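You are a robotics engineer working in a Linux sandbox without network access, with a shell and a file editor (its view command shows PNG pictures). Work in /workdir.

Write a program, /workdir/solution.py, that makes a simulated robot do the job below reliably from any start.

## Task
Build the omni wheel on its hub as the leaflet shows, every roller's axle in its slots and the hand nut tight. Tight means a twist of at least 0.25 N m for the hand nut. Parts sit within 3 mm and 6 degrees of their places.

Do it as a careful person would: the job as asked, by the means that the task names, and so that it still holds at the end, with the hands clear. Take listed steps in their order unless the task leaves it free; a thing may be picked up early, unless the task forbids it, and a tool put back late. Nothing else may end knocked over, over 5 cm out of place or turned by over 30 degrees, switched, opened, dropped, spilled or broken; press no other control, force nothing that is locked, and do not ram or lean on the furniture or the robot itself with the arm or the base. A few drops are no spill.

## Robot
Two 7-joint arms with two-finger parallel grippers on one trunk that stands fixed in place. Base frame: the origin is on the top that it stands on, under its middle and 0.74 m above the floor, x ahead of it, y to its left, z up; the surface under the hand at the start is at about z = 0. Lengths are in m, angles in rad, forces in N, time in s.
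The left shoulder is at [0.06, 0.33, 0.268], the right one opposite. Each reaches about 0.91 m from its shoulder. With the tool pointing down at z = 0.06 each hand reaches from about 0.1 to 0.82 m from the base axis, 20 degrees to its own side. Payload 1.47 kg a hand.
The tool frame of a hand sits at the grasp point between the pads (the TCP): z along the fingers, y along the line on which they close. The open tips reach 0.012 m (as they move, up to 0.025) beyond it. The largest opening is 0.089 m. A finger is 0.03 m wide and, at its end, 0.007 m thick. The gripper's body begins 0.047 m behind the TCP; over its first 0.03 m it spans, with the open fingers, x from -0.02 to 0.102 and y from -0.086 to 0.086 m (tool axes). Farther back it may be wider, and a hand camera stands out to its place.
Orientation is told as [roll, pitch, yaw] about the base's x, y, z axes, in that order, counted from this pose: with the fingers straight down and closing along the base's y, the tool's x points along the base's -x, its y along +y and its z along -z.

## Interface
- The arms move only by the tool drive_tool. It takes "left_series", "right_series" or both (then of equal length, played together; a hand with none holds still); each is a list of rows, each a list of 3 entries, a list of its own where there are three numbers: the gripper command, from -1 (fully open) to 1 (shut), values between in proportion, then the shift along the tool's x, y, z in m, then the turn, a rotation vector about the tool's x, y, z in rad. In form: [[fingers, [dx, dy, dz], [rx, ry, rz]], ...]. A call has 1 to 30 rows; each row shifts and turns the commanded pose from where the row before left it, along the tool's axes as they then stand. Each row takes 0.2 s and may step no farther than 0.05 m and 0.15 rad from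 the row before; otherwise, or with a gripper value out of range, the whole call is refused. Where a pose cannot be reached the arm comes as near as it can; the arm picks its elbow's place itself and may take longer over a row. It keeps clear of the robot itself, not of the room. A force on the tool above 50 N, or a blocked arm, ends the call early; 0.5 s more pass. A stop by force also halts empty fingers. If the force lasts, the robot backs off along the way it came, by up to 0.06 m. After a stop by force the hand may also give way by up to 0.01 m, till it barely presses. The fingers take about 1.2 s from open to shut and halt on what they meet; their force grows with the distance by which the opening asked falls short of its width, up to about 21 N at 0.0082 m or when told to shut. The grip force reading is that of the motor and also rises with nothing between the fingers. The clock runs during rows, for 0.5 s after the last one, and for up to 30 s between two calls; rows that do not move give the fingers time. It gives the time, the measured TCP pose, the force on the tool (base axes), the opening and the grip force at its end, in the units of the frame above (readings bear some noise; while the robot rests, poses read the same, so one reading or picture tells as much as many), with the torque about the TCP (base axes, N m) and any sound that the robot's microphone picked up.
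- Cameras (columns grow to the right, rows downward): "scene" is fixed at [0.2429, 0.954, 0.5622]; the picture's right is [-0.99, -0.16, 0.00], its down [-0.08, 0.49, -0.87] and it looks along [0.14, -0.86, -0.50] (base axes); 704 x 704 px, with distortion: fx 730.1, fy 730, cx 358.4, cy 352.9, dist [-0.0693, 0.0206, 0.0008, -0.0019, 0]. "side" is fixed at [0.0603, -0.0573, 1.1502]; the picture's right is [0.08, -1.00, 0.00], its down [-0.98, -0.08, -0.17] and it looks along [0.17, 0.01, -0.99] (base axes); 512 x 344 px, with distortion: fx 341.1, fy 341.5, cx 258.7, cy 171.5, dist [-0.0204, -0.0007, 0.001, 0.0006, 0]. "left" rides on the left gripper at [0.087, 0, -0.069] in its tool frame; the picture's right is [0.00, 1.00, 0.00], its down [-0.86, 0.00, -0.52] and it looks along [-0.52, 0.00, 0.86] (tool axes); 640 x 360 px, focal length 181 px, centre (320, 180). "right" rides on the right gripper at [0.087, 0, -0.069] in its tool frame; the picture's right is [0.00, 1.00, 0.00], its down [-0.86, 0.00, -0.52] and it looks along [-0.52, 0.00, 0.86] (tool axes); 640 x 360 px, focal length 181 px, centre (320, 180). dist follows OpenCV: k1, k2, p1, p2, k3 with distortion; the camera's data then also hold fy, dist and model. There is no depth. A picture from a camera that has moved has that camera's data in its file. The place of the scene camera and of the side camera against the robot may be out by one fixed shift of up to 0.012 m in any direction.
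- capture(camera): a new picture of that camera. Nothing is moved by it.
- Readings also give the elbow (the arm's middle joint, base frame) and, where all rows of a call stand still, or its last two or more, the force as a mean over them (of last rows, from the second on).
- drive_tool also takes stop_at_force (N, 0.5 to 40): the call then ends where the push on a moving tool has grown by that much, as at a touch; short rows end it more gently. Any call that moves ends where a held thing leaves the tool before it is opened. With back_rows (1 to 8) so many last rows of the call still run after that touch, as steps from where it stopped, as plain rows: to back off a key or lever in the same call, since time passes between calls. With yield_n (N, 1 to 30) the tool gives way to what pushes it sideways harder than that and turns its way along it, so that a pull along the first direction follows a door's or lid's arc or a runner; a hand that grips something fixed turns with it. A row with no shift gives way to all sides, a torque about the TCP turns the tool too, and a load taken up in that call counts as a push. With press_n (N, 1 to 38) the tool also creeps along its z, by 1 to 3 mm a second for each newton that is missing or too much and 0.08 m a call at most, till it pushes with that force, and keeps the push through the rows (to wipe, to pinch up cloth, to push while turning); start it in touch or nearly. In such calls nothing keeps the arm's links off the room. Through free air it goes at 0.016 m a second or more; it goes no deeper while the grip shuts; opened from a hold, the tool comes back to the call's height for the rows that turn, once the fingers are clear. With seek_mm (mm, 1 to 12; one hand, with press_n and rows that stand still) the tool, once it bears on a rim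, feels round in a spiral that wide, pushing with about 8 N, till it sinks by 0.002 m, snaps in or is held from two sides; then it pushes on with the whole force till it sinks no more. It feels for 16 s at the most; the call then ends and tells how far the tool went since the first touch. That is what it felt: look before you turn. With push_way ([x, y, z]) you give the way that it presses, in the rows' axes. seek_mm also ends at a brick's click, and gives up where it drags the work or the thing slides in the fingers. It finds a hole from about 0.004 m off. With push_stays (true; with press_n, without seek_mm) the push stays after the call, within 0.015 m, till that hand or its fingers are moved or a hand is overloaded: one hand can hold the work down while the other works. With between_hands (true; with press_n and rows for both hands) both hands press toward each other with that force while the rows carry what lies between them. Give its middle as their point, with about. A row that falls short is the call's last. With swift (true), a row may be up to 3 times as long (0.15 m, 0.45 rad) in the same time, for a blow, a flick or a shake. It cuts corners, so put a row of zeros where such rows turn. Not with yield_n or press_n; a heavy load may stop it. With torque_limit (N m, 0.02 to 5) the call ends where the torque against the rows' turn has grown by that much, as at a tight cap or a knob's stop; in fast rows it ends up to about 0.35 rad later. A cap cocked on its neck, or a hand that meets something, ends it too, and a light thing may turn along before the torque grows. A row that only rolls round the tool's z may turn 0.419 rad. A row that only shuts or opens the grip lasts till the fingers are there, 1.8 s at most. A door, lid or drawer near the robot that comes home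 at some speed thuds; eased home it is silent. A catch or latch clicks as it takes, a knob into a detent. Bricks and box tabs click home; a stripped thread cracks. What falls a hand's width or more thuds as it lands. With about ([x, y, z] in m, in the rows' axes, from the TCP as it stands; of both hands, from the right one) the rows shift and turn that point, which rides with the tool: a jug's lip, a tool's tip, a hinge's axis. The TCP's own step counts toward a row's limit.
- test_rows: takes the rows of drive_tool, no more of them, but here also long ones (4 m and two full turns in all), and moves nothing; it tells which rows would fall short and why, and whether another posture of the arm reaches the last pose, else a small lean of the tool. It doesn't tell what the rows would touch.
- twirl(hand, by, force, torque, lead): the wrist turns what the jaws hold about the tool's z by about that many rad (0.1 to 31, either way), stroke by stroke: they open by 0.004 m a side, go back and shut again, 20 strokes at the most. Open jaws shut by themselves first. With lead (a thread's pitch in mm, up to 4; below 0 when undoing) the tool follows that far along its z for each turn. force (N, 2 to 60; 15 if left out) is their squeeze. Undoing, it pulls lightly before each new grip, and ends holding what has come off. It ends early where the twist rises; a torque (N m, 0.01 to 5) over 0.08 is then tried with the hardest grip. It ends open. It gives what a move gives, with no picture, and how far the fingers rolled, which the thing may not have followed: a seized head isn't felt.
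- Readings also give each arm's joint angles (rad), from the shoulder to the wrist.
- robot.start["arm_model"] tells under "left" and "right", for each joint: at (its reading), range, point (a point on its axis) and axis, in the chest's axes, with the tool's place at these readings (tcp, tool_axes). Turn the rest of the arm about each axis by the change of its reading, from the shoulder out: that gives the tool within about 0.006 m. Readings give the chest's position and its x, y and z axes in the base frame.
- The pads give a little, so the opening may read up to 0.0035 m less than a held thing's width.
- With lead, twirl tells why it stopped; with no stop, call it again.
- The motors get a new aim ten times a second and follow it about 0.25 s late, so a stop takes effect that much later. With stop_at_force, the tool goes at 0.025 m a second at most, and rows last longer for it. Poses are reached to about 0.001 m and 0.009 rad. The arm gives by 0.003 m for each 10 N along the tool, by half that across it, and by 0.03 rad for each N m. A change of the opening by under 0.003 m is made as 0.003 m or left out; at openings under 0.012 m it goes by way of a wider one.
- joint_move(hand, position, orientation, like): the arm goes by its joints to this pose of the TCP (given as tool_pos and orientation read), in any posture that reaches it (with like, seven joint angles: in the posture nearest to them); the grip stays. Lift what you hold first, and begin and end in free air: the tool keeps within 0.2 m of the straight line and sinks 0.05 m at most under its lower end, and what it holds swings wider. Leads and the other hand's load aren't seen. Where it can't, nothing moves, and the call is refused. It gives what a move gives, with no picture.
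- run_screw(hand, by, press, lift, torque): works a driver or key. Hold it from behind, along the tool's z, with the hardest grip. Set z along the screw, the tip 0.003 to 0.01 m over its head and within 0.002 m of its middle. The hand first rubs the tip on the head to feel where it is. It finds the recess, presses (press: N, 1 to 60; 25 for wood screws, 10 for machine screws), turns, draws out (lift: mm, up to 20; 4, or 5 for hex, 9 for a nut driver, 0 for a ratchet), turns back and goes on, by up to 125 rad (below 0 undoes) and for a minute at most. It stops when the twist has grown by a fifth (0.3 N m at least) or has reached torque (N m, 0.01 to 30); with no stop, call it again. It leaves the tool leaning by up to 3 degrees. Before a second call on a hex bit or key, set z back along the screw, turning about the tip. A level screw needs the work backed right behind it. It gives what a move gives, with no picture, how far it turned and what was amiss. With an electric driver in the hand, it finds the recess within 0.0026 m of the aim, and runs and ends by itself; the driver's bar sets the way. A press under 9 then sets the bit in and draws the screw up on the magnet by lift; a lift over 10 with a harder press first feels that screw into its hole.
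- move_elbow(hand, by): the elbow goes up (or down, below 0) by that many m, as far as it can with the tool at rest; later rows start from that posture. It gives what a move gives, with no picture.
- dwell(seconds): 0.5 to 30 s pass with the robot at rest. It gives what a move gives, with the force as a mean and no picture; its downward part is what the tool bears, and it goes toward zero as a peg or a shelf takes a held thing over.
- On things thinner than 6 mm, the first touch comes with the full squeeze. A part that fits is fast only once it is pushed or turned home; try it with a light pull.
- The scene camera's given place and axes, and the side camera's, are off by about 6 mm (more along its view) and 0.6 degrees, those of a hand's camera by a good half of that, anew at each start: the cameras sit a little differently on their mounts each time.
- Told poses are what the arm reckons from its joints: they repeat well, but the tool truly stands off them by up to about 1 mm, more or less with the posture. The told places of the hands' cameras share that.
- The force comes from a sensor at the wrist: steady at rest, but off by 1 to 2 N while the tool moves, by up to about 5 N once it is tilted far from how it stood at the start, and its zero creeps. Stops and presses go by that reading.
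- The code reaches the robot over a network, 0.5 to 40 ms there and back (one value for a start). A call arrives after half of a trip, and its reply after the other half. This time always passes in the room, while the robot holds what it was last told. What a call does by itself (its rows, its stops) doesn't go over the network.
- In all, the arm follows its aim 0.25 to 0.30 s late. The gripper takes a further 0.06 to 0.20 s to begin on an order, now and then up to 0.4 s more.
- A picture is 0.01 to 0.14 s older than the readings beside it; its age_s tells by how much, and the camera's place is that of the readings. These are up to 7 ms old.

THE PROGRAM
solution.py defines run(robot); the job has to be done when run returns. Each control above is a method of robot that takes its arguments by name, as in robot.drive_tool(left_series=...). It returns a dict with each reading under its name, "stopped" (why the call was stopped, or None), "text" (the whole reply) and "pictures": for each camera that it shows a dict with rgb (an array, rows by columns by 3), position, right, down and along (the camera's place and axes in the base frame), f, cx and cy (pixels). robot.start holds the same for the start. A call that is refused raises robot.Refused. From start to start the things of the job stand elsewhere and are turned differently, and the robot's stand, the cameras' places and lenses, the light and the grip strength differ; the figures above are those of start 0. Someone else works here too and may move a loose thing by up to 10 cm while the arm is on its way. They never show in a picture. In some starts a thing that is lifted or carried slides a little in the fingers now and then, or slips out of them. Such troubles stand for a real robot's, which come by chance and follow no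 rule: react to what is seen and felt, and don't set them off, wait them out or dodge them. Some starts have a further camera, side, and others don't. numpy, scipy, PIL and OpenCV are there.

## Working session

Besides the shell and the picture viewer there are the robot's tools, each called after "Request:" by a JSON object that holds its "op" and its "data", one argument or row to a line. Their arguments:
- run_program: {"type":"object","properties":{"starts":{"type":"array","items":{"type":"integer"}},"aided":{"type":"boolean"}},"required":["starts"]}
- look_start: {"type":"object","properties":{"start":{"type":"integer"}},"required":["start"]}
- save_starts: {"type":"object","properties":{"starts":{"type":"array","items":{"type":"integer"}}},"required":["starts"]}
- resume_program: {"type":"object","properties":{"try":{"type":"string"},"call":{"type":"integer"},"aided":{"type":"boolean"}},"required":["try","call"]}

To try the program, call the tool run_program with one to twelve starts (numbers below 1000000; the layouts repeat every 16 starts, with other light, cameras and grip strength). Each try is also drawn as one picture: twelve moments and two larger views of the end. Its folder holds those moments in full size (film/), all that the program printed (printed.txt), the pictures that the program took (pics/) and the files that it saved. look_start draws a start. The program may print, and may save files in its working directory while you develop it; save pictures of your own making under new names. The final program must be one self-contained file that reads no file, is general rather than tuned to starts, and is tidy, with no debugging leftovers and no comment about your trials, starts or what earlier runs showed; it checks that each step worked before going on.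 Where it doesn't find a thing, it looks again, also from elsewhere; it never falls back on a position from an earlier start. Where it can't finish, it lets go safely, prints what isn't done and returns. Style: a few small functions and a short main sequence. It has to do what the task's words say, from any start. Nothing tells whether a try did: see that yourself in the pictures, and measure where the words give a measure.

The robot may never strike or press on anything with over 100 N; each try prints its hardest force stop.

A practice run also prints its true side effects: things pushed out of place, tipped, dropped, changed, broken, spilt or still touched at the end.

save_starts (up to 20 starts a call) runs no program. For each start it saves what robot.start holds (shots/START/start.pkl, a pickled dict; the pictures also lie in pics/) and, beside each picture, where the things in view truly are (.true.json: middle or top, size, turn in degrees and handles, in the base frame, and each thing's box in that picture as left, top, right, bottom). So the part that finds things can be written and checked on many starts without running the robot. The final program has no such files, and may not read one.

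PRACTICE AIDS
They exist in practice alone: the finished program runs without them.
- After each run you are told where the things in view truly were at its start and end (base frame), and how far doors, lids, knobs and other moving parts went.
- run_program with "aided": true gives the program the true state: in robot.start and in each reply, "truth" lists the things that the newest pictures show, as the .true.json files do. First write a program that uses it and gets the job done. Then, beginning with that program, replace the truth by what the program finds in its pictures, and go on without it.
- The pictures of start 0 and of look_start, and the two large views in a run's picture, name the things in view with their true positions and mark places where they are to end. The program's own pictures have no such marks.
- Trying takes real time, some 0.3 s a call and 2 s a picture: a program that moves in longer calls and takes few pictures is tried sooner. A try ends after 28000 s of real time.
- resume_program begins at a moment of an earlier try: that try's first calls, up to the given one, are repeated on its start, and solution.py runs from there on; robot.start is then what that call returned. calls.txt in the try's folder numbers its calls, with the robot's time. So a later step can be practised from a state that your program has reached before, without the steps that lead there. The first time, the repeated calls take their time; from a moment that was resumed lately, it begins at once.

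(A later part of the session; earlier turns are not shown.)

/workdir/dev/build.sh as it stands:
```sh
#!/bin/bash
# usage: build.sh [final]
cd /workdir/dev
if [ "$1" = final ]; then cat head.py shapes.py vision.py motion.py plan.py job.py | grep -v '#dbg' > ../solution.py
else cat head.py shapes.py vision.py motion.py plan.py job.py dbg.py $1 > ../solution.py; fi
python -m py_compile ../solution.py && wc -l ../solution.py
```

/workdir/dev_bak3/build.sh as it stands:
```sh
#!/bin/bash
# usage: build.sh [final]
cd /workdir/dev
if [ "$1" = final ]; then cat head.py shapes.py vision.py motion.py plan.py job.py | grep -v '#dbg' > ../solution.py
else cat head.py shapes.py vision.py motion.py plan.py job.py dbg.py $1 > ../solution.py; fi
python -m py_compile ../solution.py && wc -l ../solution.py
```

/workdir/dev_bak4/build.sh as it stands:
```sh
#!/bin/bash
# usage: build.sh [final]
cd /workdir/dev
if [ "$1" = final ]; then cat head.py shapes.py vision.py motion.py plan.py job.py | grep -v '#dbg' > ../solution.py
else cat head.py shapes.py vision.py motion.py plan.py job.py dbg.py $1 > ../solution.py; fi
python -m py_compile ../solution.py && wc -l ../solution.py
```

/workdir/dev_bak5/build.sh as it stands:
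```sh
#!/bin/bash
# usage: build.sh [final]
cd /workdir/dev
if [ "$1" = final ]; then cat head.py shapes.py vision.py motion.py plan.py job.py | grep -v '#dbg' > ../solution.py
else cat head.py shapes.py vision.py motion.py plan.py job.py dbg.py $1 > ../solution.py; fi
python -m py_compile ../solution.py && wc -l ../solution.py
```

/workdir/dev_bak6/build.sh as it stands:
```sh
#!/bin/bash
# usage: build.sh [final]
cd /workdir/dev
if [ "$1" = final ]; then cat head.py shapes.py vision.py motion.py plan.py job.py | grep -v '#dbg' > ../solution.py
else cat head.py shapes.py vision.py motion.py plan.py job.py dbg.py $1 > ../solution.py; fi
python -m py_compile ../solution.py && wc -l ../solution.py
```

```bash
cd /workdir && cat dev/motion.py dev/plan.py
```

```text
# ---------------------------------------------------------------- moving

def lean_and_yaw(T):
    """Splits a tool pose into its lean from the vertical (a rotation vector) and its yaw."""
    axis = np.cross(UP, -T[:3, 2])
    lean = axis * np.arccos(np.clip(-T[2, 2], -1, 1)) / max(norm(axis), 1e-9)
    R = turn(-lean) @ T[:3, :3]
    return lean, np.arctan2(-R[1, 0], -R[0, 0])


def raised(T, height):
    """The pose drawn back along the tool until it is at least this high."""
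    return T @ shift(z=min(0.0, (height - T[2, 3]) / T[2, 2]))


def line(start, goal, step=0.04):
    d = goal[:3, 3] - start[:3, 3]
    r = Rotation.from_matrix(goal[:3, :3] @ start[:3, :3].T).as_rotvec()
    n = int(max(norm(d) / step, norm(r) / 0.14)) + 1
    return [pose(start[:3, 3] + d * k / n, turn(r * k / n) @ start[:3, :3]) for k in range(1, n + 1)]


class Arm:
    def __init__(self, robot, side):
        self.robot, self.side = robot, side
        self.sign = 1 if side == 'left' else -1
        self.base = np.array([0.06, 0.33 * self.sign])
        self.home = flat(0.28, 0.58 * self.sign, 0.28, 2.6 * self.sign) @ DOWN
        self.mount, self.grip, self.verdicts = np.eye(4), -1.0, {}
        self.read(robot.start)
        self.aim = self.T

    def read(self, reply):
        get = lambda name: reply[f'{self.side}_{name}']
        self.T = pose(get('tool_pos'), Rotation.from_euler('xyz', get('orientation')).as_matrix()) @ DOWN
        self.width, self.joints = get('grip_width'), get('joint angles')
        self.reply = reply  #dbg
        return reply

    def look(self):
        return View(self.robot.capture(camera=self.side)['pictures'][self.side], self)

    def polar(self, T, wrist=pi):
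        """Distance and bearing from the arm's base, height, wrist angle and lean."""
        d = T[:2, 3] - self.base
        lean, yaw = lean_and_yaw(T)
        bearing = np.arctan2(d[1], d[0])
        return np.r_[norm(d), bearing, T[2, 3], wrist + wrap(self.sign * (yaw - bearing) - wrist), lean]

    def unpolar(self, q):
        xy = self.base + q[0] * np.array([np.cos(q[1]), np.sin(q[1])])
        return pose([*xy, q[2]], turn(q[4:]) @ turn([0, 0, q[1] + self.sign * q[3]])) @ DOWN

    def route(self, goal, height=CRUISE):
        """Up to the given height, round the arm's base within the wrist's range, and down to the goal."""
        first, last = raised(self.aim, height), raised(goal, height)
        a, b = self.polar(first, self.joints[6] + pi), self.polar(last)
        d = b - a
        length = np.hypot(norm(d[[0, 2]]), max(a[0], b[0]) * d[1])
        n = int(max(length / 0.04, (abs(d[1] + self.sign * d[3]) + norm(d[4:])) / 0.14)) + 1
        return line(self.aim, first) + [self.unpolar(a + d * k / n) for k in range(1, n + 1)] + line(last, goal)

    def series(self, path, grip):
        steps = [untwist(inv(A) @ B).tolist() for A, B in zip([self.aim] + path, path)]
        return {self.side + '_series': [[grip, step[:3], step[3:]] for step in steps]}

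    def reaches(self, goal, opening):
        """Whether the arm can get to the goal; each pose is asked about only once."""
        key = landmark(goal)
        if key not in self.verdicts:
            path = self.route(goal)
            text = self.robot.test_rows(**self.series(path[::-1][::len(path) // 8 + 1][::-1], command(opening)))['text']
            self.verdicts[key] = 'fall short' not in text or 'another posture' in text and 'would meet' not in text
            note('test', self.side, mm(goal), self.polar(goal).round(2), text[:200])  #dbg
        return self.verdicts[key]

    def shun(self, goal):
        self.verdicts[landmark(goal)] = False

    def arrive(self, reply, goal):
        """Takes note of a move's end; tells why it fell short of the goal, if it did."""
        self.read(reply)
        trouble = reply['stopped'] or next((key for key in reply if 'out of reach' in key), None)
        self.aim = self.T if trouble else goal
        if trouble: note('stopped', trouble[:110], mm(self.T), reply[self.side + '_force'], self.width)  #dbg
        return trouble

    def drive(self, path, **options):
        """Goes along the path; tells why it fell short, if it did."""
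        for i in range(0, len(path), 30):
            rows = path[i:i + 30]
            trouble = self.arrive(self.robot.drive_tool(**self.series(rows, self.grip), **options), rows[-1])
            if trouble:
                return trouble

    def swing(self, goal):
        """Goes to the goal by the joints, into a posture with the elbow up."""
        q = self.polar(goal)
        angles = Rotation.from_matrix((goal @ DOWN)[:3, :3]).as_euler('xyz')
        try:
            trouble = self.arrive(self.robot.joint_move(
                hand=self.side, position=goal[:3, 3].tolist(), orientation=angles.tolist(),
                like=[-self.sign * q[1], -0.2, 0.0, 2.0, 0.0, 1.3, q[3] - pi]), goal)
        except self.robot.Refused:
            note('swing refused', mm(goal), q)  #dbg
            trouble = self.drive(self.route(goal, goal[2, 3]))
        if trouble:
            raise Mishap(trouble)

    def follow(self, path):
        stopped = self.drive(path)
        if stopped:
            raise Mishap(stopped)

    def move(self, goal, step=0.04):
        self.follow(line(self.aim, goal, step))

    def feel(self, goal, force=4):
        """Goes straight to the goal, or to a touch; tells how far above the goal it ends."""
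        trouble = self.drive(line(self.aim, goal, 0.003), stop_at_force=force)
        if trouble and 'force' not in trouble:
            raise Mishap(trouble)
        return self.T[2, 3] - goal[2, 3]

    def seek(self):
        """Feels round for the way down and presses the held part home."""
        self.drive([self.aim] * 2, press_n=5, seek_mm=3, push_way=(-UP @ self.aim[:3, :3]).tolist())
        self.aim = self.T

    def settle(self, goal):
        """Approaches the goal afresh till the arm's play leaves the tool right over it."""
        for _ in range(5):
            self.follow(line(self.aim, shift(0.002, 0.002, 0.003) @ goal) + [goal])
            if apart(self.T, goal) < 0.0005:
                break

    def twirl(self, by, torque):
        """Turns a nut stroke by stroke along its thread; tells why it stopped, if it did."""
        reply = self.read(self.robot.twirl(hand=self.side, by=by, torque=torque, lead=float(np.sign(by)) * 1.5))
        self.aim, self.grip = self.T, command(self.width)
        note('twirl', by, reply['stopped'], reply['fingers rolled'], mm(self.T), self.width, reply['time'])  #dbg
        return reply['stopped'] or ''

    def jaws(self, opening):
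        self.grip = command(opening)
        self.drive([self.aim])


def landmark(T):
    """A key that nearly equal poses share."""
    return tuple(np.round(np.r_[T[:3, 3] / 0.01, T[:3, 0] / 0.1, T[:3, 2] / 0.1]))


def command(opening):
    """The gripper command for this opening."""
    return float(np.clip(1 - 2 * opening / OPEN, -1, 1))


# ---------------------------------------------------------------- choosing grips

@dataclass(eq=False)
class Grip:
    cost: float
    hand: np.ndarray       # the tool's pose in the part's frame
    width: float
    opening: float
    square: bool           # whether it is exact enough to fit the part

    def room(self, tool, points):
        return min(clearance(tool, gap, points) for gap in (self.opening, self.width))


def tip_frames(kind):
    """Places for the finger tips on a part, each with its cost and whether it is a square grip."""
    for pitch, along in product((0, 0.15, -0.15, 0.3, -0.3, 0.45, -0.45), (0, 0.007, -0.007)):
        cost, leaning = 3 * abs(pitch) + 60 * abs(along), DOWN @ spin(y=pitch)
        if kind is ROLLER:
            for yaw, extra in ((pi / 2, 0), (0, 0), (pi / 6, 0.5), (-pi / 6, 0.5), (pi / 3, 1), (-pi / 3, 1)):
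                yield cost + extra, spin(z=yaw) @ leaning @ shift(along, 0, 0.006), yaw == pi / 2 and pitch == 0
                if not extra:
                    yield cost + 1, spin(z=yaw) @ leaning @ shift(1.5 * along, 0, 0.003), False
        else:
            floor, yaw = {DOUBLE: (0.014, pi / 4), TOP: (0.0055, 0), NUT: (0.004, pi / 3)}.get(kind, (0.0015, 0))
            lowest = floor + 0.015 * abs(np.sin(pitch)) - along * np.sin(pitch)
            yield cost, flat(0, 0, lowest, yaw) @ leaning @ shift(along), kind is not NUT or pitch == along == 0


def grips(kind):
    """The ways to hold a part by its widest place, each with the fingers opened amply or just enough."""
    for cost, tips, square in tip_frames(kind):
        x, y, z = carry(inv(tips), kind.solid).T
        between, deep = y[(abs(x) < 0.0175) & (z < -0.001)], y[(abs(x) < 0.014) & (z < -0.0025)]
        if len(deep) and 0.025 < np.ptp(between) < min(0.065, np.ptp(deep) + 0.0005):
            width = np.ptp(between)
            hand = tips @ shift(0, (max(between) + min(between)) / 2, -tip_reach(width))
            yield Grip(cost, hand, width, width + 0.014, square)
            yield Grip(cost + 0.7, hand, width, width + 0.007, square)


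def stances(kind):
    """Turns of a part's frame that leave it the same."""
    if kind is ROLLER:
        return [spin(z=yaw) @ spin(x=roll) for yaw in (0, pi) for roll in (0, 0.15, -0.15, 0.3, -0.3, 0.45, -0.45)]
    return [spin(z=yaw) for yaw in np.arange(0, 6.2, kind.period or pi / 6)]


def clearance(tool, opening, points):
    """The least gap between the hand, on its way along its own axis, and the points or the table."""
    b = hand_boxes(opening)
    x, y, z = carry(inv(tool), points).T[:, :, None]
    gaps = np.max([b[:, 0] - x, x - b[:, 1], b[:, 2] - abs(y), abs(y) - b[:, 3], z - b[:, 5]], axis=0)
    height = tool[2, 3] + np.min(b[:, :2] * tool[2, 0], axis=1) - b[:, 3] * abs(tool[2, 1]) + b[:, 5] * tool[2, 2]
    return min(gaps.min(initial=1.0), height.min() + 0.001)


def strain(arm, tool):
    """A guess at how awkward a pose is for the arm."""
    offset = tool[:2, 3] - arm.base
    wrist = arm.sign * (np.arctan2(-tool[1, 0], -tool[0, 0]) - np.arctan2(offset[1], offset[0])) % (2 * pi)
    reach = norm(offset - 0.3 * tool[:2, 2])
    room = min(norm(tool[:2, 3] + x * tool[:2, 0] - arm.base * (1, -1)) for x in (0, 0.06))
    return (25 * max(0, 0.25 - reach, reach - 0.68) + 40 * max(0, 0.2 - room)
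            + 30 * max(0, abs(wrist - pi) - 2.65) + 10 * max(0, 0.2 - norm(offset)) * abs(wrist - pi)
            + 1.5 * norm(tool[:2, 2]))


def lies_on(upper, lower):
    """Whether lifting the lower thing would take the upper one along."""
    a, b = upper.points(), lower.points()
    distance, nearest = cKDTree(b[:, :2]).query(a[:, :2])
    rise = (a - b[nearest])[distance < 0.002, 2]
    return len(rise) > 0 and rise.mean() > 0.003


def near(things, T, radius):
    """The points of the things within this radius of a pose."""
    points = np.vstack([thing.points() for thing in things])
    return points[norm(points[:, :2] - T[:2, 3], axis=1) < radius]
```

```bash
cd /workdir && cat dev/job.py; cat dev/dbg.py dev/x3.py dev/x4.py
```

```text
# ---------------------------------------------------------------- the job

ORDER = [LOWER] + 4 * [ROLLER] + [DOUBLE] + 4 * [ROLLER] + [TOP, WASHER, NUT]
STACK = {LOWER: 0.0362, DOUBLE: 0.0452, TOP: 0.0712, WASHER: 0.0862, NUT: 0.0952}    # heights of their undersides
DECKS = {LOWER: (0.0, 0.009), DOUBLE: (pi / 4, 0.026)}                               # windows' turn, top face
STUD_TOP = 0.103
TIGHT = 0.5             # N m, twice the least twist that counts as tight


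class Bench:
    """The two arms and what is known of the things on the table."""

    def __init__(self, robot):
        self.robot = robot
        self.arms = [Arm(robot, 'left'), Arm(robot, 'right')]
        self.active = self.arms[0]
        self.load, self.held = None, None       # the part in the active hand, and its pose in the tool's frame
        self.fixed, self.loose, self.built = [], [], []
        self.scene = None                       # where the last trouble arose

    def things(self, but=None):
        return [thing for thing in self.fixed + self.loose + self.built if thing is not but]

    def use(self, arm):
        """Sends the other arm home."""
        for other in self.arms:
            if other is not arm and apart(other.aim, other.home) > 0.001:
                self.active = other
                self.travel(other.home)
        self.active = arm or self.active

    def travel(self, goal):
        """Takes the hand over the things to the goal: along a level path with a load, else by the joints."""
        arm = self.active
        sheet = np.vstack([thing.points() for thing in self.fixed if thing.kind is LEAFLET] or [np.zeros((0, 3))])
        for height in (CRUISE, 0.2, 0.25, 0.3):
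            path = arm.route(goal, height)
            if min(clearance(T, 0.1, sheet) for T in path if T[2, 3] > height - 0.001) > 0.02:
                break
        if self.load or apart(arm.aim, goal) + 0.1 * askew(arm.aim, goal) < 0.1:
            return arm.follow(path)
        arm.move(raised(arm.aim, height + 0.03))
        arm.swing(raised(goal, height + 0.03))
        arm.move(goal)

    # ------------------------------------------------------------ finding the things

    def look_from(self, tool):
        """A picture from this pose, or from as near to it as the hand gets."""
        with suppress(Mishap):
            self.travel(tool)
        return self.active.look()

    def overview(self, arm, places):
        """Pictures from high above these places, mirrored for the right arm."""
        self.use(arm)
        arm.jaws(OPEN)
        return [self.look_from(flat(x, y * arm.sign, 0.24, yaw * arm.sign) @ DOWN) for x, y, yaw in places]

    def circle(self, place, heights):
        """Pictures from four sides of a place."""
        arm, views = self.active, []
        for wrist, height in zip((4.0, 5.4, 2.4, 0.9), heights):
            q = arm.polar(flat(np.clip(place[0, 3], 0.18, 0.5), place[1, 3], height) @ DOWN)
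            tool = arm.unpolar(np.r_[np.clip(q[0], 0.23, 0.68), q[1:3], wrist, q[4:]]) @ shift(-0.02)
            if arm.reaches(tool, OPEN):
                views.append(self.look_from(tool))
        return views or [arm.look()]

    def calibrate(self):
        """Finds the hub, and from pictures round it where each camera truly sits and where each arm meets the hub."""
        views, hubs = [], []
        for place in ((0.3, 0.1, pi), (0.3, -0.1, 2.4), (0.4, 0.3, pi)):
            views += self.overview(self.arms[0], [place])
            fits = [fit(HUB, T, views, (0.01, 0.01, 0.004, 0, 0, 0.1)) for _, T in candidates(HUB, views)[:4]]
            hubs = [flat(*T[:2, 3], 0.0, heading(T)) for T, share in fits if share > 0.5]
            if hubs:
                break
        else:
            raise Unfinished('the hub was not found')
        for arm in self.arms:
            self.use(arm)
            views = self.circle(hubs[0], (0.15, 0.19, 0.19, 0.15))
            arm.hub, share = fit(HUB, hubs[0], views, (0.01, 0.01, 0, 0, 0, 0.1), spans=(8, 6, 4, 3, 2, 1.5, 1.5),
                                 calibrating=True)
            note('calib', arm.side, mm(arm.hub), untwist(arm.mount) * 1000, share)  #dbg
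            if share < 0.5:
                raise Unfinished('the hub was not seen well enough')
            hubs = [arm.hub]
        self.fixed, self.scene = [Thing(HUB, hubs[0]), Thing(TRUNK, np.eye(4))], hubs[0]

    def survey(self, turned=0.0):
        """Looks over the whole table and lists what lies on it."""
        places = [(0.2, 0.1, 2.6), (0.48, 0.1, pi), (0.45, 0.45, pi), (0.22, 0.52, 3.6)]
        arms = sorted(self.arms, key=lambda arm: arm is not self.active)
        views = [view for arm in arms for view in self.overview(arm, np.add(places, (0, 0, turned)))]
        middle = self.fixed[0].T[1, 3]
        for kind, x, depth in ((LEAFLET, 0.55, 0.15), (RACK, 0.33, 0.34), (BALL, 0.33, 0.34)):
            if all(thing.kind is not kind for thing in self.fixed):
                self.fixed += find(kind, views, self.fixed, centre=(x, middle), half=(depth, 0.62))
        self.loose = []
        for kind, count in self.missing().items():
            self.loose += find(kind, views, self.masks(kind), count, centre=(0.33, middle))

    def missing(self):
        """How many parts of each kind have no known place."""
        return Counter(ORDER) - Counter(thing.kind for thing in self.built + self.loose)

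    def search(self, place):
        """Looks closely for missing parts that lie on or against other things near a place."""
        self.use(min(self.arms, key=lambda arm: abs(norm(place[:2, 3] - arm.base) - 0.42)))
        self.active.jaws(OPEN)
        views = self.circle(place, [0.2] * 4)
        for kind in self.missing():
            due = kind is ORDER[len(self.built)] and kind is not NUT
            seats = [seat for _, seat in self.seats(kind, self.active)] if due else []
            T = hunt(kind, views, self.things(), place[:2, 3], seats)
            if T is not None:
                filled = [seat for seat in seats if apart(T, seat) < 0.004 and abs(T - seat)[2, 3] < 0.002]
                (self.built if filled else self.loose).append(Thing(kind, (filled or [T])[0]))

    def on_wheel(self, thing):
        return thing.T[2, 3] > 0.025 and apart(thing.T, self.fixed[0].T) < 0.07

    def masks(self, kind, but=None):
        """The things that could be mistaken for this kind."""
        alike = (HUB, TRUNK, LEAFLET, *((DOUBLE, RACK) if kind is WASHER else (kind,)))
        return [thing for thing in self.fixed + self.loose if thing.kind in alike and thing is not but] + self.built

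    def spot_again(self, thing, views):
        """Adds a close view and brings a loose thing's pose up to date; tells whether it still lies as planned."""
        planned, view = thing.T, self.active.look()
        for points in [carry(self.active.hub, PLATE)] + [other.points() for other in self.loose + self.built]:
            view.hide(points, sparing=planned[:3, 3])
        views.append(view)
        thing.T = refine(thing.kind, planned, views)[0]
        share = support(thing.kind, thing.T, view)
        note('again', mm(thing.T), untwist(inv(planned) @ thing.T) * 1000, share)  #dbg
        show(view, [(thing.kind, thing.T)], 'again' if share >= 0.4 else 'lost')  #dbg
        if share < 0.4:
            found = find(thing.kind, [view], self.masks(thing.kind, thing), centre=planned[:2, 3], half=(0.15, 0.15))
            if not found:
                raise Mishap('it is not where it was')
            thing.T = found[0].T
        return share >= 0.4 and apart(thing.T, planned) < 0.008 and askew(thing.T, planned) < 0.2

    def in_hand(self, grip):
        """Checks that the part is still held as it was taken, and allows for a slide. Gives the view."""
        arm, taken, view = self.active, self.active.T @ self.held, self.active.look()
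        T, share = fit(self.load.kind, taken, [view], (0.0005, 0, 0.004, 0.02, 0.03, 0.02), arm.T, (9, 6, 4, 2, 1.5))
        note('in hand', (inv(arm.T) @ T - self.held)[:3, 3] * 1000, untwist(inv(arm.T) @ T @ inv(self.held))[3:] * 1000, round(share, 2), arm.width)  #dbg
        show(view, [(self.load.kind, T)], 'held')  #dbg
        if abs(arm.width - grip.width) > 0.004 or share < 0.25 or askew(T, taken) > 0.12:
            raise Mishap('it has shifted in the fingers')
        if norm((T - taken)[:3, 3]) > 0.0025:
            self.held = pose(carry(inv(arm.T), T[:3, 3]), self.held[:3, :3])
        return view

    def sight_spider(self, view):
        """Where the last spider sits in its play on the post."""
        spider, post = self.spider(), carry(self.active.hub, POST)
        view.hide(np.vstack([post, np.c_[post[:, :2], np.full(len(post), spider.points()[:, 2].max())]]))
        view.hide(carry(self.active.T @ self.held, ROLLER.solid))
        T, share = fit(spider.kind, spider.T, [view], (0.001, 0.001, 0, 0, 0, 0.05))
        note('spider', untwist(inv(spider.T) @ T) * 1000, share)  #dbg
        show(view, [(spider.kind, T)], 'spider')  #dbg
        return T if share > 0.3 else spider.T

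    # ------------------------------------------------------------ planning a move

    def spider(self):
        """The uppermost spider that takes rollers."""
        return [thing for thing in self.built if thing.kind in DECKS][-1]

    def seats(self, kind, arm):
        """Poses, with their costs, in which a part of this kind goes on next."""
        if kind is not ROLLER:
            return [(0.0, arm.hub @ shift(z=STACK[kind]) @ stance) for stance in stances(kind)]
        spider = self.spider()
        phase, deck = DECKS[spider.kind]
        windows = [spider.T @ spin(z=phase + k * pi / 2) @ shift(0.0471, 0, deck - 0.003) for k in range(4)]
        return [(cost, window @ spin(z=way)) for window in windows for cost, way in ((0.0, pi / 2), (1.5, -pi / 2))
                if all(norm((window - thing.T)[:3, 3]) > 0.01 for thing in self.built)]

    def spots(self, thing):
        """Poses, with their costs, in which a part can be laid aside for either arm."""
        points = np.vstack([other.points()[::3, :2] for other in self.things(thing)])
        size = norm(thing.kind.solid[:, :2], axis=1).max()
        places = []
        for xy in np.mgrid[0.16:0.52:0.02, -0.3:0.3:0.02].reshape(2, -1).T:
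            room = norm(points - xy, axis=1).min() - size
            if room > 0.015:
                reach = max(abs(norm(xy - arm.base) - 0.42) for arm in self.arms)
                places.append((30 * max(0, 0.04 - room) + 10 * max(0.1, reach) + norm(xy - thing.T[:2, 3]), *xy))
        return [(cost, flat(x, y, thing.kind.rest, yaw))
                for cost, x, y in sorted(places)[:6] for yaw in np.arange(6) * pi / 3]

    def target(self, thing, hand, width, targets):
        """The easiest of the targets that the active hand reaches, and at which it has room."""
        arm = self.active
        rated = [(cost + strain(arm, T @ hand), T) for cost, T in targets]
        for cost, T in sorted(rated, key=lambda pair: pair[0]):
            tool = shift(z=0.01) @ T @ hand
            if (cost < 7 and clearance(tool, width + 0.007, near(self.things(thing), T, 0.16)) > 0.001
                    and arm.reaches(tool, width)):
                return T

    def choose(self, things, needed):
        """The easiest way to take one of these things to its seat, if it is needed, or else to a free spot."""
        kind, options = things[0].kind, []
        ways, turns = list(grips(kind)), stances(kind)
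        for arm, grip in product(self.arms, ways):
            seats = self.seats(kind, arm) if grip.square and needed else []
            onward = min((cost + strain(arm, T @ grip.hand) for cost, T in seats), default=99)
            for thing, stance in product(things, turns):
                cost = grip.cost + strain(arm, thing.T @ stance @ grip.hand) + 0.5 * (arm is not self.active)
                cost += 20 * min(apart(thing.T, arm.hub), 0.12)
                options += [(cost + onward, arm, thing, stance, grip, seats), (cost + 5, arm, thing, stance, grip, [])]
        around = {thing: near(self.things(thing), thing.T, 0.16) for thing in things}
        for cost, arm, thing, stance, grip, seats in sorted(options, key=lambda option: option[0]):
            tool = thing.T @ stance @ grip.hand
            if cost < 20 and tool[2, 2] < -0.6 and grip.room(tool, around[thing]) > 0.002:
                self.use(arm)
                if arm.reaches(tool, grip.opening) and arm.reaches(raised(tool, CRUISE + 0.03), grip.opening):
                    target = self.target(thing, grip.hand, grip.width, seats or self.spots(thing))
                    if target is not None:
                        thing.T = thing.T @ stance
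                        note('PLAN', kind.name, arm.side, round(cost, 1), mm(thing.T), untwist(inv(DOWN) @ grip.hand).round(2), round(grip.width, 3), round(grip.opening, 3), 'seat' if seats else 'spot', mm(target), arm.polar(tool).round(2), arm.polar(target @ grip.hand).round(2), arm.reply['time'])  #dbg
                        return thing, grip, target, bool(seats)
        raise Mishap('there is no way to take it')

    # ------------------------------------------------------------ handling

    def approach(self, thing, grip):
        """Brings the open hand over the thing, looking twice; tells whether it still lies as planned."""
        arm, views = self.active, []
        arm.jaws(grip.opening)
        overhead = raised(thing.T @ grip.hand, CRUISE + 0.03)
        lookout = overhead @ shift(-0.06)
        roomy = strain(arm, lookout) < 1 and clearance(lookout, 0.1, near(self.fixed, lookout, 0.2)) > 0.02
        self.travel(lookout if roomy and arm.reaches(lookout, grip.opening) else overhead)
        around = near(self.things(thing), thing.T, 0.16)
        as_planned = lambda: self.spot_again(thing, views) and grip.room(thing.T @ grip.hand, around) > 0.0005
        if not as_planned():
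            return False
        self.travel(thing.T @ grip.hand @ shift(z=-0.04))
        return as_planned()

    def take(self, thing, grip):
        """Feels down round the thing, shuts the fingers and checks their opening."""
        arm, tool = self.active, thing.T @ grip.hand
        arm.settle(tool @ shift(z=-0.03))
        if arm.feel(tool, 5) > 0.002:
            raise Mishap('the fingers met something')
        self.load, self.held = thing, inv(arm.T) @ thing.T
        self.held[1, 3] = inv(grip.hand)[1, 3]
        arm.jaws(0.0)
        note('grasp', grip.width, arm.width, mm(arm.T), (arm.T - tool)[:3, 3] * 1000)  #dbg
        if arm.width < 0.02 or grip.square and abs(arm.width - grip.width) > 0.004:
            self.let_go(grip.opening)
            self.loose.remove(thing)
            raise Mishap('the fingers missed it')

    def lift(self):
        """Raises the gripped part: out from under the wheel's rim, or clear of the stud if it lies on the wheel."""
        arm, points = self.active, self.load.points()
        overhang = 0.065 - norm(points[points[:, 2] < STACK[LOWER], :2] - arm.hub[:2, 3], axis=1).min(initial=1.0)
< truncated lines 269-307 >
..., deck = self.active, self.spider().points()[:, 2].max()
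        place = self.lower_in_window(grip, seat, deck)
        arm.jaws(grip.width + 0.007)
        self.gauge(deck)
        self.load.T = place
        self.let_go()
        show(arm.look(), [(ROLLER, place)], 'check')  #dbg

    def gauge(self, deck):
        """Shuts the fingers just above the spider: only with the axle down in its slots do they reach the barrel."""
        arm, tool = self.active, self.active.aim
        for opening, expected in ((0.052, 0.052), (0.036, 0.043)):
            arm.move(pose([*tool[:2, 3], deck + tip_reach(expected) + 0.0012], tool[:3, :3]))
            arm.jaws(opening)
            note('check', arm.width, (arm.T[2, 3] - deck - tip_reach(arm.width)) * 1000, arm.reply[arm.side + '_force'], arm.reply['time'])  #dbg
            if abs(arm.width - expected) > 0.003:
                raise Mishap('its axle is not in the slots')

    def level_spider(self):
        """Presses the last spider home, with a finger on either side of the post."""
        arm, spider = self.active, self.spider()
        tools = [T @ shift(z=DECKS[spider.kind][1] + tip_reach(0.03)) @ DOWN
                 for T in (arm.hub @ shift(z=STACK[spider.kind]) @ stance for stance in stances(HUB))]
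        tool = min(tools, key=lambda T: strain(arm, T))
        arm.jaws(0.03)
        self.travel(shift(z=0.07) @ tool)
        arm.feel(shift(z=-0.002) @ tool)
        arm.move(shift(z=0.07) @ tool)

    def lower_on_post(self, grip, seat):
        """Brings a part with a bore down over the stud till it touches; tells how far above its seat that is."""
        arm, above = self.active, shift(z=STUD_TOP + 0.006 - seat[2, 3]) @ seat
        if apart(arm.aim @ self.held, seat) > 0.01 or askew(arm.aim @ self.held, seat) > 0.2:
            self.travel(above @ inv(self.held))
        else:
            arm.move(above @ inv(self.held), 0.01)
        self.in_hand(grip)
        arm.settle(above @ inv(self.held))
        left = arm.feel(shift(z=-0.003) @ seat @ inv(self.held)) - 0.003
        note('lowered', left * 1000, untwist(inv(seat @ inv(self.held)) @ arm.T) * 1000)  #dbg
        return left

    def slide_on(self, grip, seat):
        """Puts a spider or the washer on the stack."""
        arm = self.active
        for _ in range(3):
            if self.lower_on_post(grip, seat) > 0.0015:
                arm.seek()
                note('sought', untwist(inv(seat @ inv(self.held)) @ arm.T) * 1000)  #dbg
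            if abs((arm.T @ self.held - seat)[2, 3]) < 0.004:
                self.load.T = seat
                return self.let_go()
        raise Mishap('it does not go down the post')

    def screw_on(self, grip, seat):
        """Runs the nut down the stud, following its height by eye, till it is tight."""
        arm = self.active
        for by in (4, 12, 12, 12, 12, 12, 12):
            stopped = arm.twirl(by, TIGHT)
            if arm.width < grip.width:
                arm.jaws(grip.opening)
            view = arm.look()
            T, share = fit(NUT, arm.T @ self.held, [view], (0.0005, 0.0005, 0.005, 0, 0, 0.2), spans=(9, 6, 4, 2, 1.5))
            note('check', mm(T), share)  #dbg
            show(view, [(NUT, T)], 'nut')  #dbg
            if 'nothing' in stopped and share < 0.4:
                raise Mishap('it fell off the stud')
            if 'torque asked' in stopped:
                if T[2, 3] - seat[2, 3] > 0.003:
                    break
                return self.let_go()
            self.held = inv(grip.hand)
            arm.move(flat(*seat[:2, 3], max(T[2, 3], seat[2, 3]), heading(arm.T @ self.held)) @ grip.hand)
        arm.twirl(-31, 2 * TIGHT)
        if arm.width > grip.width + 0.004:
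            self.let_go()
            raise Unfinished('the hand nut neither gets tight nor comes off')
        arm.jaws(0.0)
        raise Mishap('it does not run down the stud')

    def unload(self):
        """Sets down whatever is still held."""
        arm = self.active
        if self.load:
            arm.jaws(0.0)
            spots = self.spots(self.load) if arm.width > 0.02 else []
            spot = self.target(self.load, inv(self.held), arm.width, spots)
            if spot is None:
                self.let_go()
            else:
                self.lay_aside(spot)

    def deliver(self, thing, grip, seat):
        """Takes the gripped part to its seat and fits it there."""
        if thing.kind is NUT:
            if apart(thing.T, seat) > 0.002 or thing.T[2, 2] < np.cos(0.08):
                self.lift()
                self.lower_on_post(grip, seat)
            self.screw_on(grip, seat)
        else:
            self.lift()
            (self.seat_roller if thing.kind is ROLLER else self.slide_on)(grip, seat)
        self.loose.remove(thing)
        self.built.append(thing)

    def due(self, kind):
        """The things of which one is taken next: the parts of this kind, or first what lies on them or on the wheel."""
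        things = list(filter(self.on_wheel, self.loose))[:1] or [thing for thing in self.loose if thing.kind is kind]
        if not things:
            raise Mishap('it was not found')
        burdens = {thing: [other for other in self.loose if other is not thing and lies_on(other, thing)]
                   for thing in things}
        return [thing for thing in things if not burdens[thing]] or burdens[things[0]][:1]

    def advance(self, kind):
        """Makes one move toward fitting a part of this kind."""
        things = self.due(kind)
        self.scene = things[0].T
        thing, grip, target, final = self.choose(things, things[0].kind is kind)
        source, goal = thing.T @ grip.hand, shift(z=0.01) @ target @ grip.hand
        try:
            if self.approach(thing, grip):
                self.take(thing, grip)
                if final:
                    self.deliver(thing, grip, target)
                else:
                    self.lift()
                    self.lay_aside(target)
        except Mishap as mishap:
            self.scene = self.active.T if self.load else thing.T
            self.active.shun(goal if self.load and 'out of reach' in str(mishap) else source)
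            if 'left the tool' in str(mishap):
                self.let_go()
            raise

    def recover(self, attempt):
        """Empties the hand and takes stock afresh."""
        self.unload()
        self.survey(0.7 * (attempt % 3 - 1))
        if attempt % 3 == 2:
            self.loose = [thing for thing in self.loose if apart(thing.T, self.scene) > 0.03]
        places = [self.scene] + [thing.T for thing in self.fixed if thing.kind in (HUB, RACK, BALL)]
        for k, place in enumerate(places):
            if self.missing() and all(apart(place, other) > 0.05 for other in places[:k]):
                self.search(place)
        if ORDER[len(self.built)] is ROLLER and apart(self.scene, self.fixed[0].T) < 0.1:
            if not any(map(self.on_wheel, self.loose)):
                self.level_spider()

    def install(self, step):
        """Fits the part of this step of the leaflet."""
        kind, troubled = ORDER[step], False
        for attempt in range(10):
            try:
                if troubled:
                    self.recover(attempt)
                troubled = False
                if len(self.built) == step:
                    self.advance(kind)
            except (Mishap, self.robot.Refused) as mishap:
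                print(f'{kind.name}: {mishap}')
                troubled = True
            if len(self.built) > step:
                return
        raise Unfinished(f'the {kind.name} could not be fitted')


def run(robot):
    bench = Bench(robot)
    try:
        bench.use(None)
        bench.calibrate()
        bench.survey()
        for step in range(len(ORDER)):
            bench.install(step)
        print('The wheel is built.')
    except (Unfinished, Mishap, robot.Refused) as reason:
        print(f'Not finished: {reason}. Left to fit:', ', '.join(kind.name for kind in ORDER[len(bench.built):]))
    try:
        bench.unload()
        bench.use(None)
    except (Mishap, robot.Refused) as mishap:
        print(f'The hands could not be drawn back: {mishap}')

import os, time, pickle
np.set_printoptions(suppress=True, precision=2, linewidth=220)
_shown = [0]
def note(*a): print(*[(round(float(x), 4) if isinstance(x, (float, np.floating)) else x) for x in a], flush=True)
def mm(T): return '(%.1f %.1f %.1f y%.0f)' % (*(T[:3, 3] * 1000), np.degrees(heading(T)))
def show(view, things, tag, k=3, half=110):
    im = (255 * (view.raw[..., ::-1] / 255.) ** .7).astype(np.uint8); im[view.free < .5] = (im[view.free < .5] * .8 + [0, 30, 0]).astype(np.uint8)
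    UV = [view.project(outline(kd, T, view)[0]) for kd, T in things]
    if things[0][0] in (ROLLER, WASHER, NUT): k, half = 5, 66
    m = np.clip(np.median(np.vstack(UV), 0).astype(int), 0, [640, 360])
    im = cv2.copyMakeBorder(im, 400, 400, 400, 400, 0)[m[1] + 400 - half:m[1] + 400 + half, m[0] + 400 - half:m[0] + 400 + half]
    im = cv2.resize(im, None, fx=k, fy=k, interpolation=cv2.INTER_CUBIC)
    for uv, c in zip(UV, [(0, 0, 255), (0, 255, 255), (255, 0, 255), (255, 255, 0)] * 5):
        for q in (uv - m + half + .5) * k - .5:
            if abs(q).max() < 5000: cv2.circle(im, tuple((q * 16).astype(int)), 18, c, -1, cv2.LINE_AA, 4)
    _shown[0] += 1; name = f'{_shown[0]:03d}_{tag}'
    cv2.putText(im, name, (5, 20), 0, .7, (255, 255, 255), 2); os.makedirs('ov', exist_ok=True); cv2.imwrite(f'ov/{name}.jpg', im)
    pickle.dump(dict(rgb=view.raw, told=view.told, f=view.f, centre=view.centre, tool=view.tool, width=view.width, mount=view.arm.mount, things=[(kd.name, T) for kd, T in things]), open(f'ov/{name}.pkl', 'wb'))
_run = run
def run(robot):
    import sys, io, contextlib
    class Tee(io.StringIO):
        def write(self, s): open('log.txt', 'a').write(s); return super().write(s)
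    out = Tee()
    try:
        with contextlib.redirect_stdout(out): _run(robot)
    finally:
        for l in out.getvalue().splitlines():
            if l.split(' ')[0] not in ('test', 'find', 'again', 'grasp', 'in', 'spider', 'lowered', 'sought', 'check', 'PLAN', 'calib', 'stopped', 'twirl', 'hunt'): print(l[:150])
# sabotage: drop parts on the way, then let the program go on
_deliver = Bench.deliver
_rng = [None]; _count = Counter()
def _drop(bench, thing, grip, seat):
    robot, arm = bench.robot, bench.active
    if _rng[0] is None: _rng[0] = np.random.default_rng(int(robot.start['pictures']['left']['rgb'].sum()))
    rng = _rng[0]
    if len(bench.built) == 2 and not _count['tip'] and rng.random() < .35:
        _count['tip'] = 1; _deliver(bench, thing, grip, seat)
        tools = [bench.spider().T @ spin(z=pi / 4 + k * pi / 2) @ shift(.052, 0, .009 + .0244) @ spin(z=y) @ DOWN for k in range(4) for y in (0, pi)]
        tool = min(tools, key=lambda T: strain(arm, T) + 9 * (carry(T, [.1, 0, 0]) - T[:3, 3]) @ (arm.hub - T)[:3, 3] * 100)
        arm.jaws(0.0); bench.travel(shift(z=.03) @ tool); left = arm.feel(shift(z=-.012) @ tool, 5); arm.move(shift(z=.06) @ tool)
        print('TIP', round(left * 1000 - 12), [(t['name'][:6], t['centre'][2]) for t in robot.capture(camera=arm.side)['truth'] if norm(np.subtract(t['centre'][:2], arm.hub[:2, 3])) < .06])
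        return
    if _count[len(bench.built)] or rng.random() > {ROLLER: .2, WASHER: .6}.get(thing.kind, .4): return _deliver(bench, thing, grip, seat)
    _count[len(bench.built)] += 1
    bench.lift()
    if thing.kind is ROLLER:
        deck = bench.spider().points()[:, 2].max()
        goal = pose([*arm.hub[:2, 3], deck + 0.135], (seat @ inv(bench.held))[:3, :3])
    else:
        goal = shift(z=STUD_TOP + 0.006 - seat[2, 3]) @ seat @ inv(bench.held)
    path = arm.route(goal)
    near_ = [k for k, T in enumerate(path) if apart(T, goal) < .07 and k > 1]
    k = int(rng.choice(near_))
    arm.follow(path[:k + 1]); arm.jaws(0.0888); robot.dwell(seconds=1.5); arm.jaws(0.0)
    r = robot.capture(camera=arm.side)
    tr = {(t['name'], tuple(np.round(t['centre'], 3))) for t in r.get('truth') or [] if thing.kind.name in t['name']}
    tr = [np.subtract(c, [*arm.hub[:2, 3], 0]) for n, c in tr if all(norm(np.subtract(c[:2], t.T[:2, 3])) > .006 or abs(c[2] - t.T[2, 3]) > .004 for t in bench.things(thing) if t.kind is thing.kind)]
    raise Mishap(f'left the tool DROP {len(bench.built)} off {apart(arm.T, arm.hub) * 1000:.0f} z {arm.T[2, 3] * 1000:.0f} -> {[(round(norm(c[:2]) * 1000), round(c[2] * 1000)) for c in tr]}')
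Bench.deliver = _drop
# experiment: how do parts land when they leave the moving hand?
def _run(robot):
    rng = np.random.default_rng(int(robot.start['pictures']['left']['rgb'].sum()))
    bench = Bench(robot); bench.use(None); bench.calibrate(); bench.survey()
    out = []
    for kind in [NUT] * 8 + [TOP] * 2 + [LOWER] * 2 + [DOUBLE] * 2:
        thing = next(t for t in bench.loose if t.kind is kind)
        try:
            for _ in range(3):
                thing, grip, target, final = bench.choose([thing], False)
                if bench.approach(thing, grip): break
            bench.take(thing, grip); bench.lift(); arm = bench.active
            pts = np.vstack([t.points() for t in bench.things(thing)])[:, :2]; size = norm(kind.solid[:, :2], axis=1).max()
            for _ in range(3000):
                goal = flat(rng.uniform(.2, .5), arm.sign * rng.uniform(-.15, .45), .16, rng.uniform(0, 6.3)) @ DOWN
                if strain(arm, goal) > .5: continue
                path = arm.route(goal); k = len(path) - 5
                if k >= 4 and len(path) < 30 and all(strain(arm, T) < 2 for T in path) and min(norm(pts - T[:2, 3], axis=1).min() for T in path[k:k + 4]) > size + .005: break
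            S = arm.series(path, 1.0); rows = S[arm.side + '_series']
            for r in rows[k:]: r[0] = command(grip.width + .006)
            arm.arrive(robot.drive_tool(**S), path[-1]); bench.load = bench.held = None; arm.jaws(OPEN); robot.dwell(seconds=1.5)
            t = [t for t in robot.capture(camera=arm.side)['truth'] if kind.name in t['name']]
            if not t: bench.look_from(flat(*path[k + 1][:2, 3], .25, pi) @ DOWN); t = [t for t in robot.capture(camera=arm.side)['truth'] if kind.name in t['name']]
            c = t[0]['centre']; thing.T = flat(c[0], c[1], 0)
            v = bench.circle(thing.T, [.17])[0]
            f = find(kind, [v], [], centre=c[:2], half=(.1, .1))
            if f: thing.T = f[0].T
            show(v, [(kind, thing.T)], 'drop%d' % round(c[2] * 1000), 3, 50)
            out.append(f'{kind.name[:3]} z{c[2] * 1000:.0f} d{norm(c[:2] - path[k + 1][:2, 3]) * 1000:.0f}' + ('' if f else '?'))
        except (Mishap, IndexError, robot.Refused) as e:
            out.append(f'{kind.name[:3]} {str(e)[:20]}'); bench.unload()
    print('R', ', '.join(out[:8])); print('R', ', '.join(out[8:]))
```

```bash
cd /workdir && sed -n 262,312p dev/job.py; cat dev/off.py; cat dev/resume.py; cat /tmp/m.py; cat dev/lg
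```

```text
            self.loose.remove(thing)
            raise Mishap('the fingers missed it')

    def lift(self):
        """Raises the gripped part: out from under the wheel's rim, or clear of the stud if it lies on the wheel."""
        arm, points = self.active, self.load.points()
        overhang = 0.065 - norm(points[points[:, 2] < STACK[LOWER], :2] - arm.hub[:2, 3], axis=1).min(initial=1.0)
        if self.built and overhang > 0:
            outward = (self.load.T - arm.hub)[:2, 3] / apart(self.load.T, arm.hub)
            arm.move(shift(*outward * overhang, 0.002) @ arm.aim, 0.005)
        clear = STUD_TOP + 0.012 - self.load.T[2, 3] if self.on_wheel(self.load) else 0.0
        arm.move(shift(z=max(0.03, clear)) @ arm.aim, 0.015)

    def let_go(self, opening=0.0):
        arm = self.active
        arm.jaws(max(opening, arm.width + 0.007))
        self.load, self.held = None, None
        arm.move(arm.aim @ shift(z=-0.03), 0.015)

    def lay_aside(self, spot):
        tool = spot @ inv(self.held)
        self.travel(shift(z=0.03) @ tool)
        self.active.feel(shift(z=-0.004) @ tool)
        self.load.T = spot
        self.let_go()

    def lower_in_window(self, grip, seat, deck):
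        """Lowers the roller into its window till the fingers almost touch the spider; gives the window's place."""
        arm = self.active
        for nudge in (0.0, 0.0013, -0.0013):
            self.travel(pose([*arm.hub[:2, 3], deck + 0.135], (seat @ inv(self.held))[:3, :3]))
            place = self.sight_spider(self.in_hand(grip)) @ inv(self.spider().T) @ seat
            tool = place @ shift(nudge) @ inv(self.held)
            tool[2, 3] = deck + tip_reach(grip.width) + 0.0012
            arm.move(shift(z=0.08) @ tool)
            for _ in range(2):
                arm.settle(shift(z=0.018) @ tool)
                left = arm.feel(tool, 3)
                note('lowered', left * 1000, untwist(inv(tool) @ arm.T) * 1000)  #dbg
                if left < 0.002:
                    return place
        raise Mishap('it does not enter its window')

    def seat_roller(self, grip, seat):
        """Lets the roller, held by its axle's ends, down into the slots."""
        arm, deck = self.active, self.spider().points()[:, 2].max()
        place = self.lower_in_window(grip, seat, deck)
        arm.jaws(grip.width + 0.007)
        self.gauge(deck)
        self.load.T = place
        self.let_go()
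import pickle, glob, time
for f in ('head','shapes','vision'): exec(open(f'/workdir/dev/{f}.py').read())
exec(open('/workdir/dev/an.py').read())
np.set_printoptions(suppress=True, precision=2, linewidth=200)
class Stub: pass
def load(s):
    S, tr = pickle.load(open(glob.glob(f'/workdir/runs/0*_start{s}/shots.pkl')[0], 'rb'))
    arms = {k: Stub() for k in ('left', 'right')}; V = []
    for k, a in arms.items(): a.mount = np.eye(4); a.side = k; a.width=.0888
    for tag, side, T, pic, j in S:
        arms[side].T = T; v = View(pic, arms[side]); v.tag = tag; v.raw = pic['rgb']; V.append(v)
    u = {}
    for t in tr: u[t['name'], round(t['centre'][0], 2) if 'roller' in t['name'] else 0, round(t['centre'][1], 2) if 'roller' in t['name'] else 0] = t
    return arms, V, list(u.values())
def draw(view, things, k=3, centre=None, half=80):
    im=gam(view.raw[...,::-1]).copy(); im[view.free<.5]=(im[view.free<.5]*.7+[0,50,0]).astype(np.uint8)
    UV=[view.project(outline(kd,T,view)[0]) for kd,T in things]
    m=(np.vstack(UV).mean(0) if centre is None else np.array(centre)).astype(int); m=np.clip(m,0,[640,360])
    im=cv2.copyMakeBorder(im,400,400,400,400,0)[m[1]+400-half:m[1]+400+half,m[0]+400-half:m[0]+400+half]
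    im=cv2.resize(im,None,fx=k,fy=k,interpolation=cv2.INTER_CUBIC)
    for uv,c in zip(UV,[(0,0,255),(0,255,255),(255,0,255),(255,255,0)]*5):
        for q in (uv-m+half+.5)*k-.5:
            if abs(q).max()<5000: cv2.circle(im,tuple((q*16).astype(int)),16,c,-1,cv2.LINE_AA,4)
    return im
def calib(arms,V,verbose=False,spans=(8,6,4,3,2,1.5,1.5)):
    c=candidates(HUB,[v for v in V if v.tag=='survey']); T=c[0][1]
    for a in arms.values():
        a.hub,sc=fit(HUB,T,[v for v in V if v.arm is a and v.tag=='hub'],(.01,.01,0,0,0,.1),None,spans,True)
        if verbose: print(' ',a.side,[round(x[0],2) for x in c[:3]],a.hub[:2,3]*1000,round(wrap(heading(a.hub),pi/2)*1000,1),untwist(a.mount)*1000,round(sc,2))
NAMES={'lower spider':LOWER,'double spider':DOUBLE,'top spider':TOP,'wheel roller':ROLLER,'thick washer':WASHER,'hand nut':NUT,'tennis ball':BALL}
KINDS={k.name:k for k in (HUB,LOWER,DOUBLE,TOP,ROLLER,WASHER,NUT)}
def ov(run,n):
    d=pickle.load(open(glob.glob(f'/workdir/runs/{run}/ov/{n:03d}_*.pkl')[0],'rb'))
    a=Stub(); a.mount=d['mount']; a.T=d['tool']; a.width=d['width']; t=d['told']
    v=View(dict(rgb=d['rgb'],position=t[:3,3],right=t[:3,0],down=t[:3,1],along=t[:3,2],f=d['f'],cx=d['centre'][0]+.5,cy=d['centre'][1]+.5),a)
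    return v,[(KINDS[k],T) for k,T in d['things']]
def note(*a): pass
def mm(T): return '(%.1f %.1f %.1f y%.0f)' % (*(T[:3, 3] * 1000), np.degrees(heading(T)))
def draw2(view, kind, T, k=5, half=108, span=2, gray=False):
    im=gam(view.raw[...,::-1]).copy()
    if gray: im=np.repeat(np.clip((view.rgb@kind.tint)*150+100,0,255).astype(np.uint8)[...,None],3,2)
    P,n,off,cl=measure(kind,T,view,span); uv=view.project(P)
    m=np.clip(((uv.min(0)+uv.max(0))/2).astype(int),0,[640,360])
    im=cv2.copyMakeBorder(im,400,400,400,400,0)[m[1]+400-half:m[1]+400+half,m[0]+400-half:m[0]+400+half]
    im=cv2.resize(im,None,fx=k,fy=k,interpolation=cv2.INTER_CUBIC)
    f=lambda q:tuple((((q-m+half+.5)*k-.5)*16).astype(int))
    for q,nn,o,c in zip(uv,n,off,cl):
        col=(0,0,255) if c>.5 else (255,0,255) if c>0 else (0,0,0)
        cv2.circle(im,f(q),24,col,-1,cv2.LINE_AA,4)
        if c>0: cv2.line(im,f(q),f(q+nn*o*4),(0,255,255),1,cv2.LINE_AA,4)
    return im
def pics(run, mounts, width=.072):
    import json
    arms={k:Stub() for k in ('left','right')}; V={}
    M0=pose([.087,0,-.069],np.array([[0,1,0],[-.857,0,-.515],[-.515,0,.857]]).T)
    for k,a in arms.items(): a.mount=twist(np.array(mounts[k])/1000); a.width=width; a.side=k
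    for f in sorted(glob.glob(f'/workdir/runs/{run}/pics/*_left.json')+glob.glob(f'/workdir/runs/{run}/pics/*_right.json')):
        d=json.load(open(f)); a=arms[f.split('_')[-1][:-5]]; d['rgb']=cv2.imread(f[:-4]+'png')[...,::-1]
        a.T=pose(d['position'],np.array([d[k] for k in ('right','down','along')]).T)@inv(M0)
        v=View(d,a); v.raw=d['rgb']; V[int(f.split('/')[-1].split('_')[0])]=v
    return V
def mounts(run):
    import re
    return {l.split()[1]:[float(x) for x in re.search(r'\[(.*)\]',l)[1].split()] for l in open(f'/workdir/runs/{run}/printed.txt') if l.startswith('calib')}
def mounts(run):
    import re
    return {l.split()[1]:[float(x) for x in re.search(r'\[(.*)\]',l)[1].split()] for l in open(f'/workdir/runs/{run}/log.txt') if l.startswith('calib')}
def drop(run,i=-1):
    d=pickle.load(open(sorted(glob.glob(f'/workdir/runs/{run}/drop*.pkl'))[i],'rb'))
    a=Stub(); a.mount=d['mount']; a.width=.0888; a.hub=d['hub']; V=[]
    for T,pic,tr in d['S']:
        a.T=T; v=View(pic,a); v.raw=pic['rgb']; V.append(v)
    return d,V
def restore(robot, run, kinds, loose):
    import re
    bench = Bench(robot)
    for l in run.strip().splitlines():
        arm = bench.arms[l.split()[1] == 'right']
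        x, y = [float(v) / 1000 for v in re.search(r'\((\S+) (\S+)', l).groups()]
        arm.hub = flat(x, y); arm.mount = twist(np.array(re.search(r'\[(.*)\]', l)[1].split(), float) / 1000)
    hub = bench.arms[0].hub
    bench.fixed = [Thing(HUB, hub)]
    for kind in ORDER[:kinds]:
        bench.built.append(Thing(kind, bench.seats(kind, bench.arms[0])[0][1]))
    bench.loose = [Thing(k, flat(x, y, k.rest, np.radians(a))) for k, x, y, a in loose]
    bench.active = max(bench.arms, key=lambda a: apart(a.T, a.home))
    for a in bench.arms:
        if a is not bench.active: a.aim = a.home if apart(a.T, a.home) < .005 else a.aim
        a.grip = command(a.width)
    return bench
import sys, glob, cv2, numpy as np
exec(open('/workdir/dev/an.py').read())
fs=[glob.glob(f'/workdir/runs/{a.split(":")[0]}/ov/{int(a.split(":")[1]):03d}_*.jpg')[0] for a in sys.argv[1:]]
n=3 if len(fs)<=6 else 4
im=tile([cv2.imread(f) for f in fs],n); s=min(1,1500/im.shape[1]); cv2.imwrite('/workdir/v/a.png',cv2.resize(im,None,fx=s,fy=s,interpolation=cv2.INTER_AREA))
#!/bin/bash
grep -v '^test\|^find\|force on the tool changed' /workdir/runs/$1/log.txt | sed 's/  */ /g; s/\[ /[/g' | cut -c1-${4:-150} | sed -n ${2:-1},${3:-999}p
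```

```bash
cd /workdir && dev/build.sh final && grep -n 'note(\|show(\|dbg\|open(' solution.py; python -m pyflakes solution.py 2>/dev/null; cp solution.py dev/final_v1.py; rm -rf dev_bak7; cp -r dev dev_bak7
```

```text
1222 ../solution.py
```

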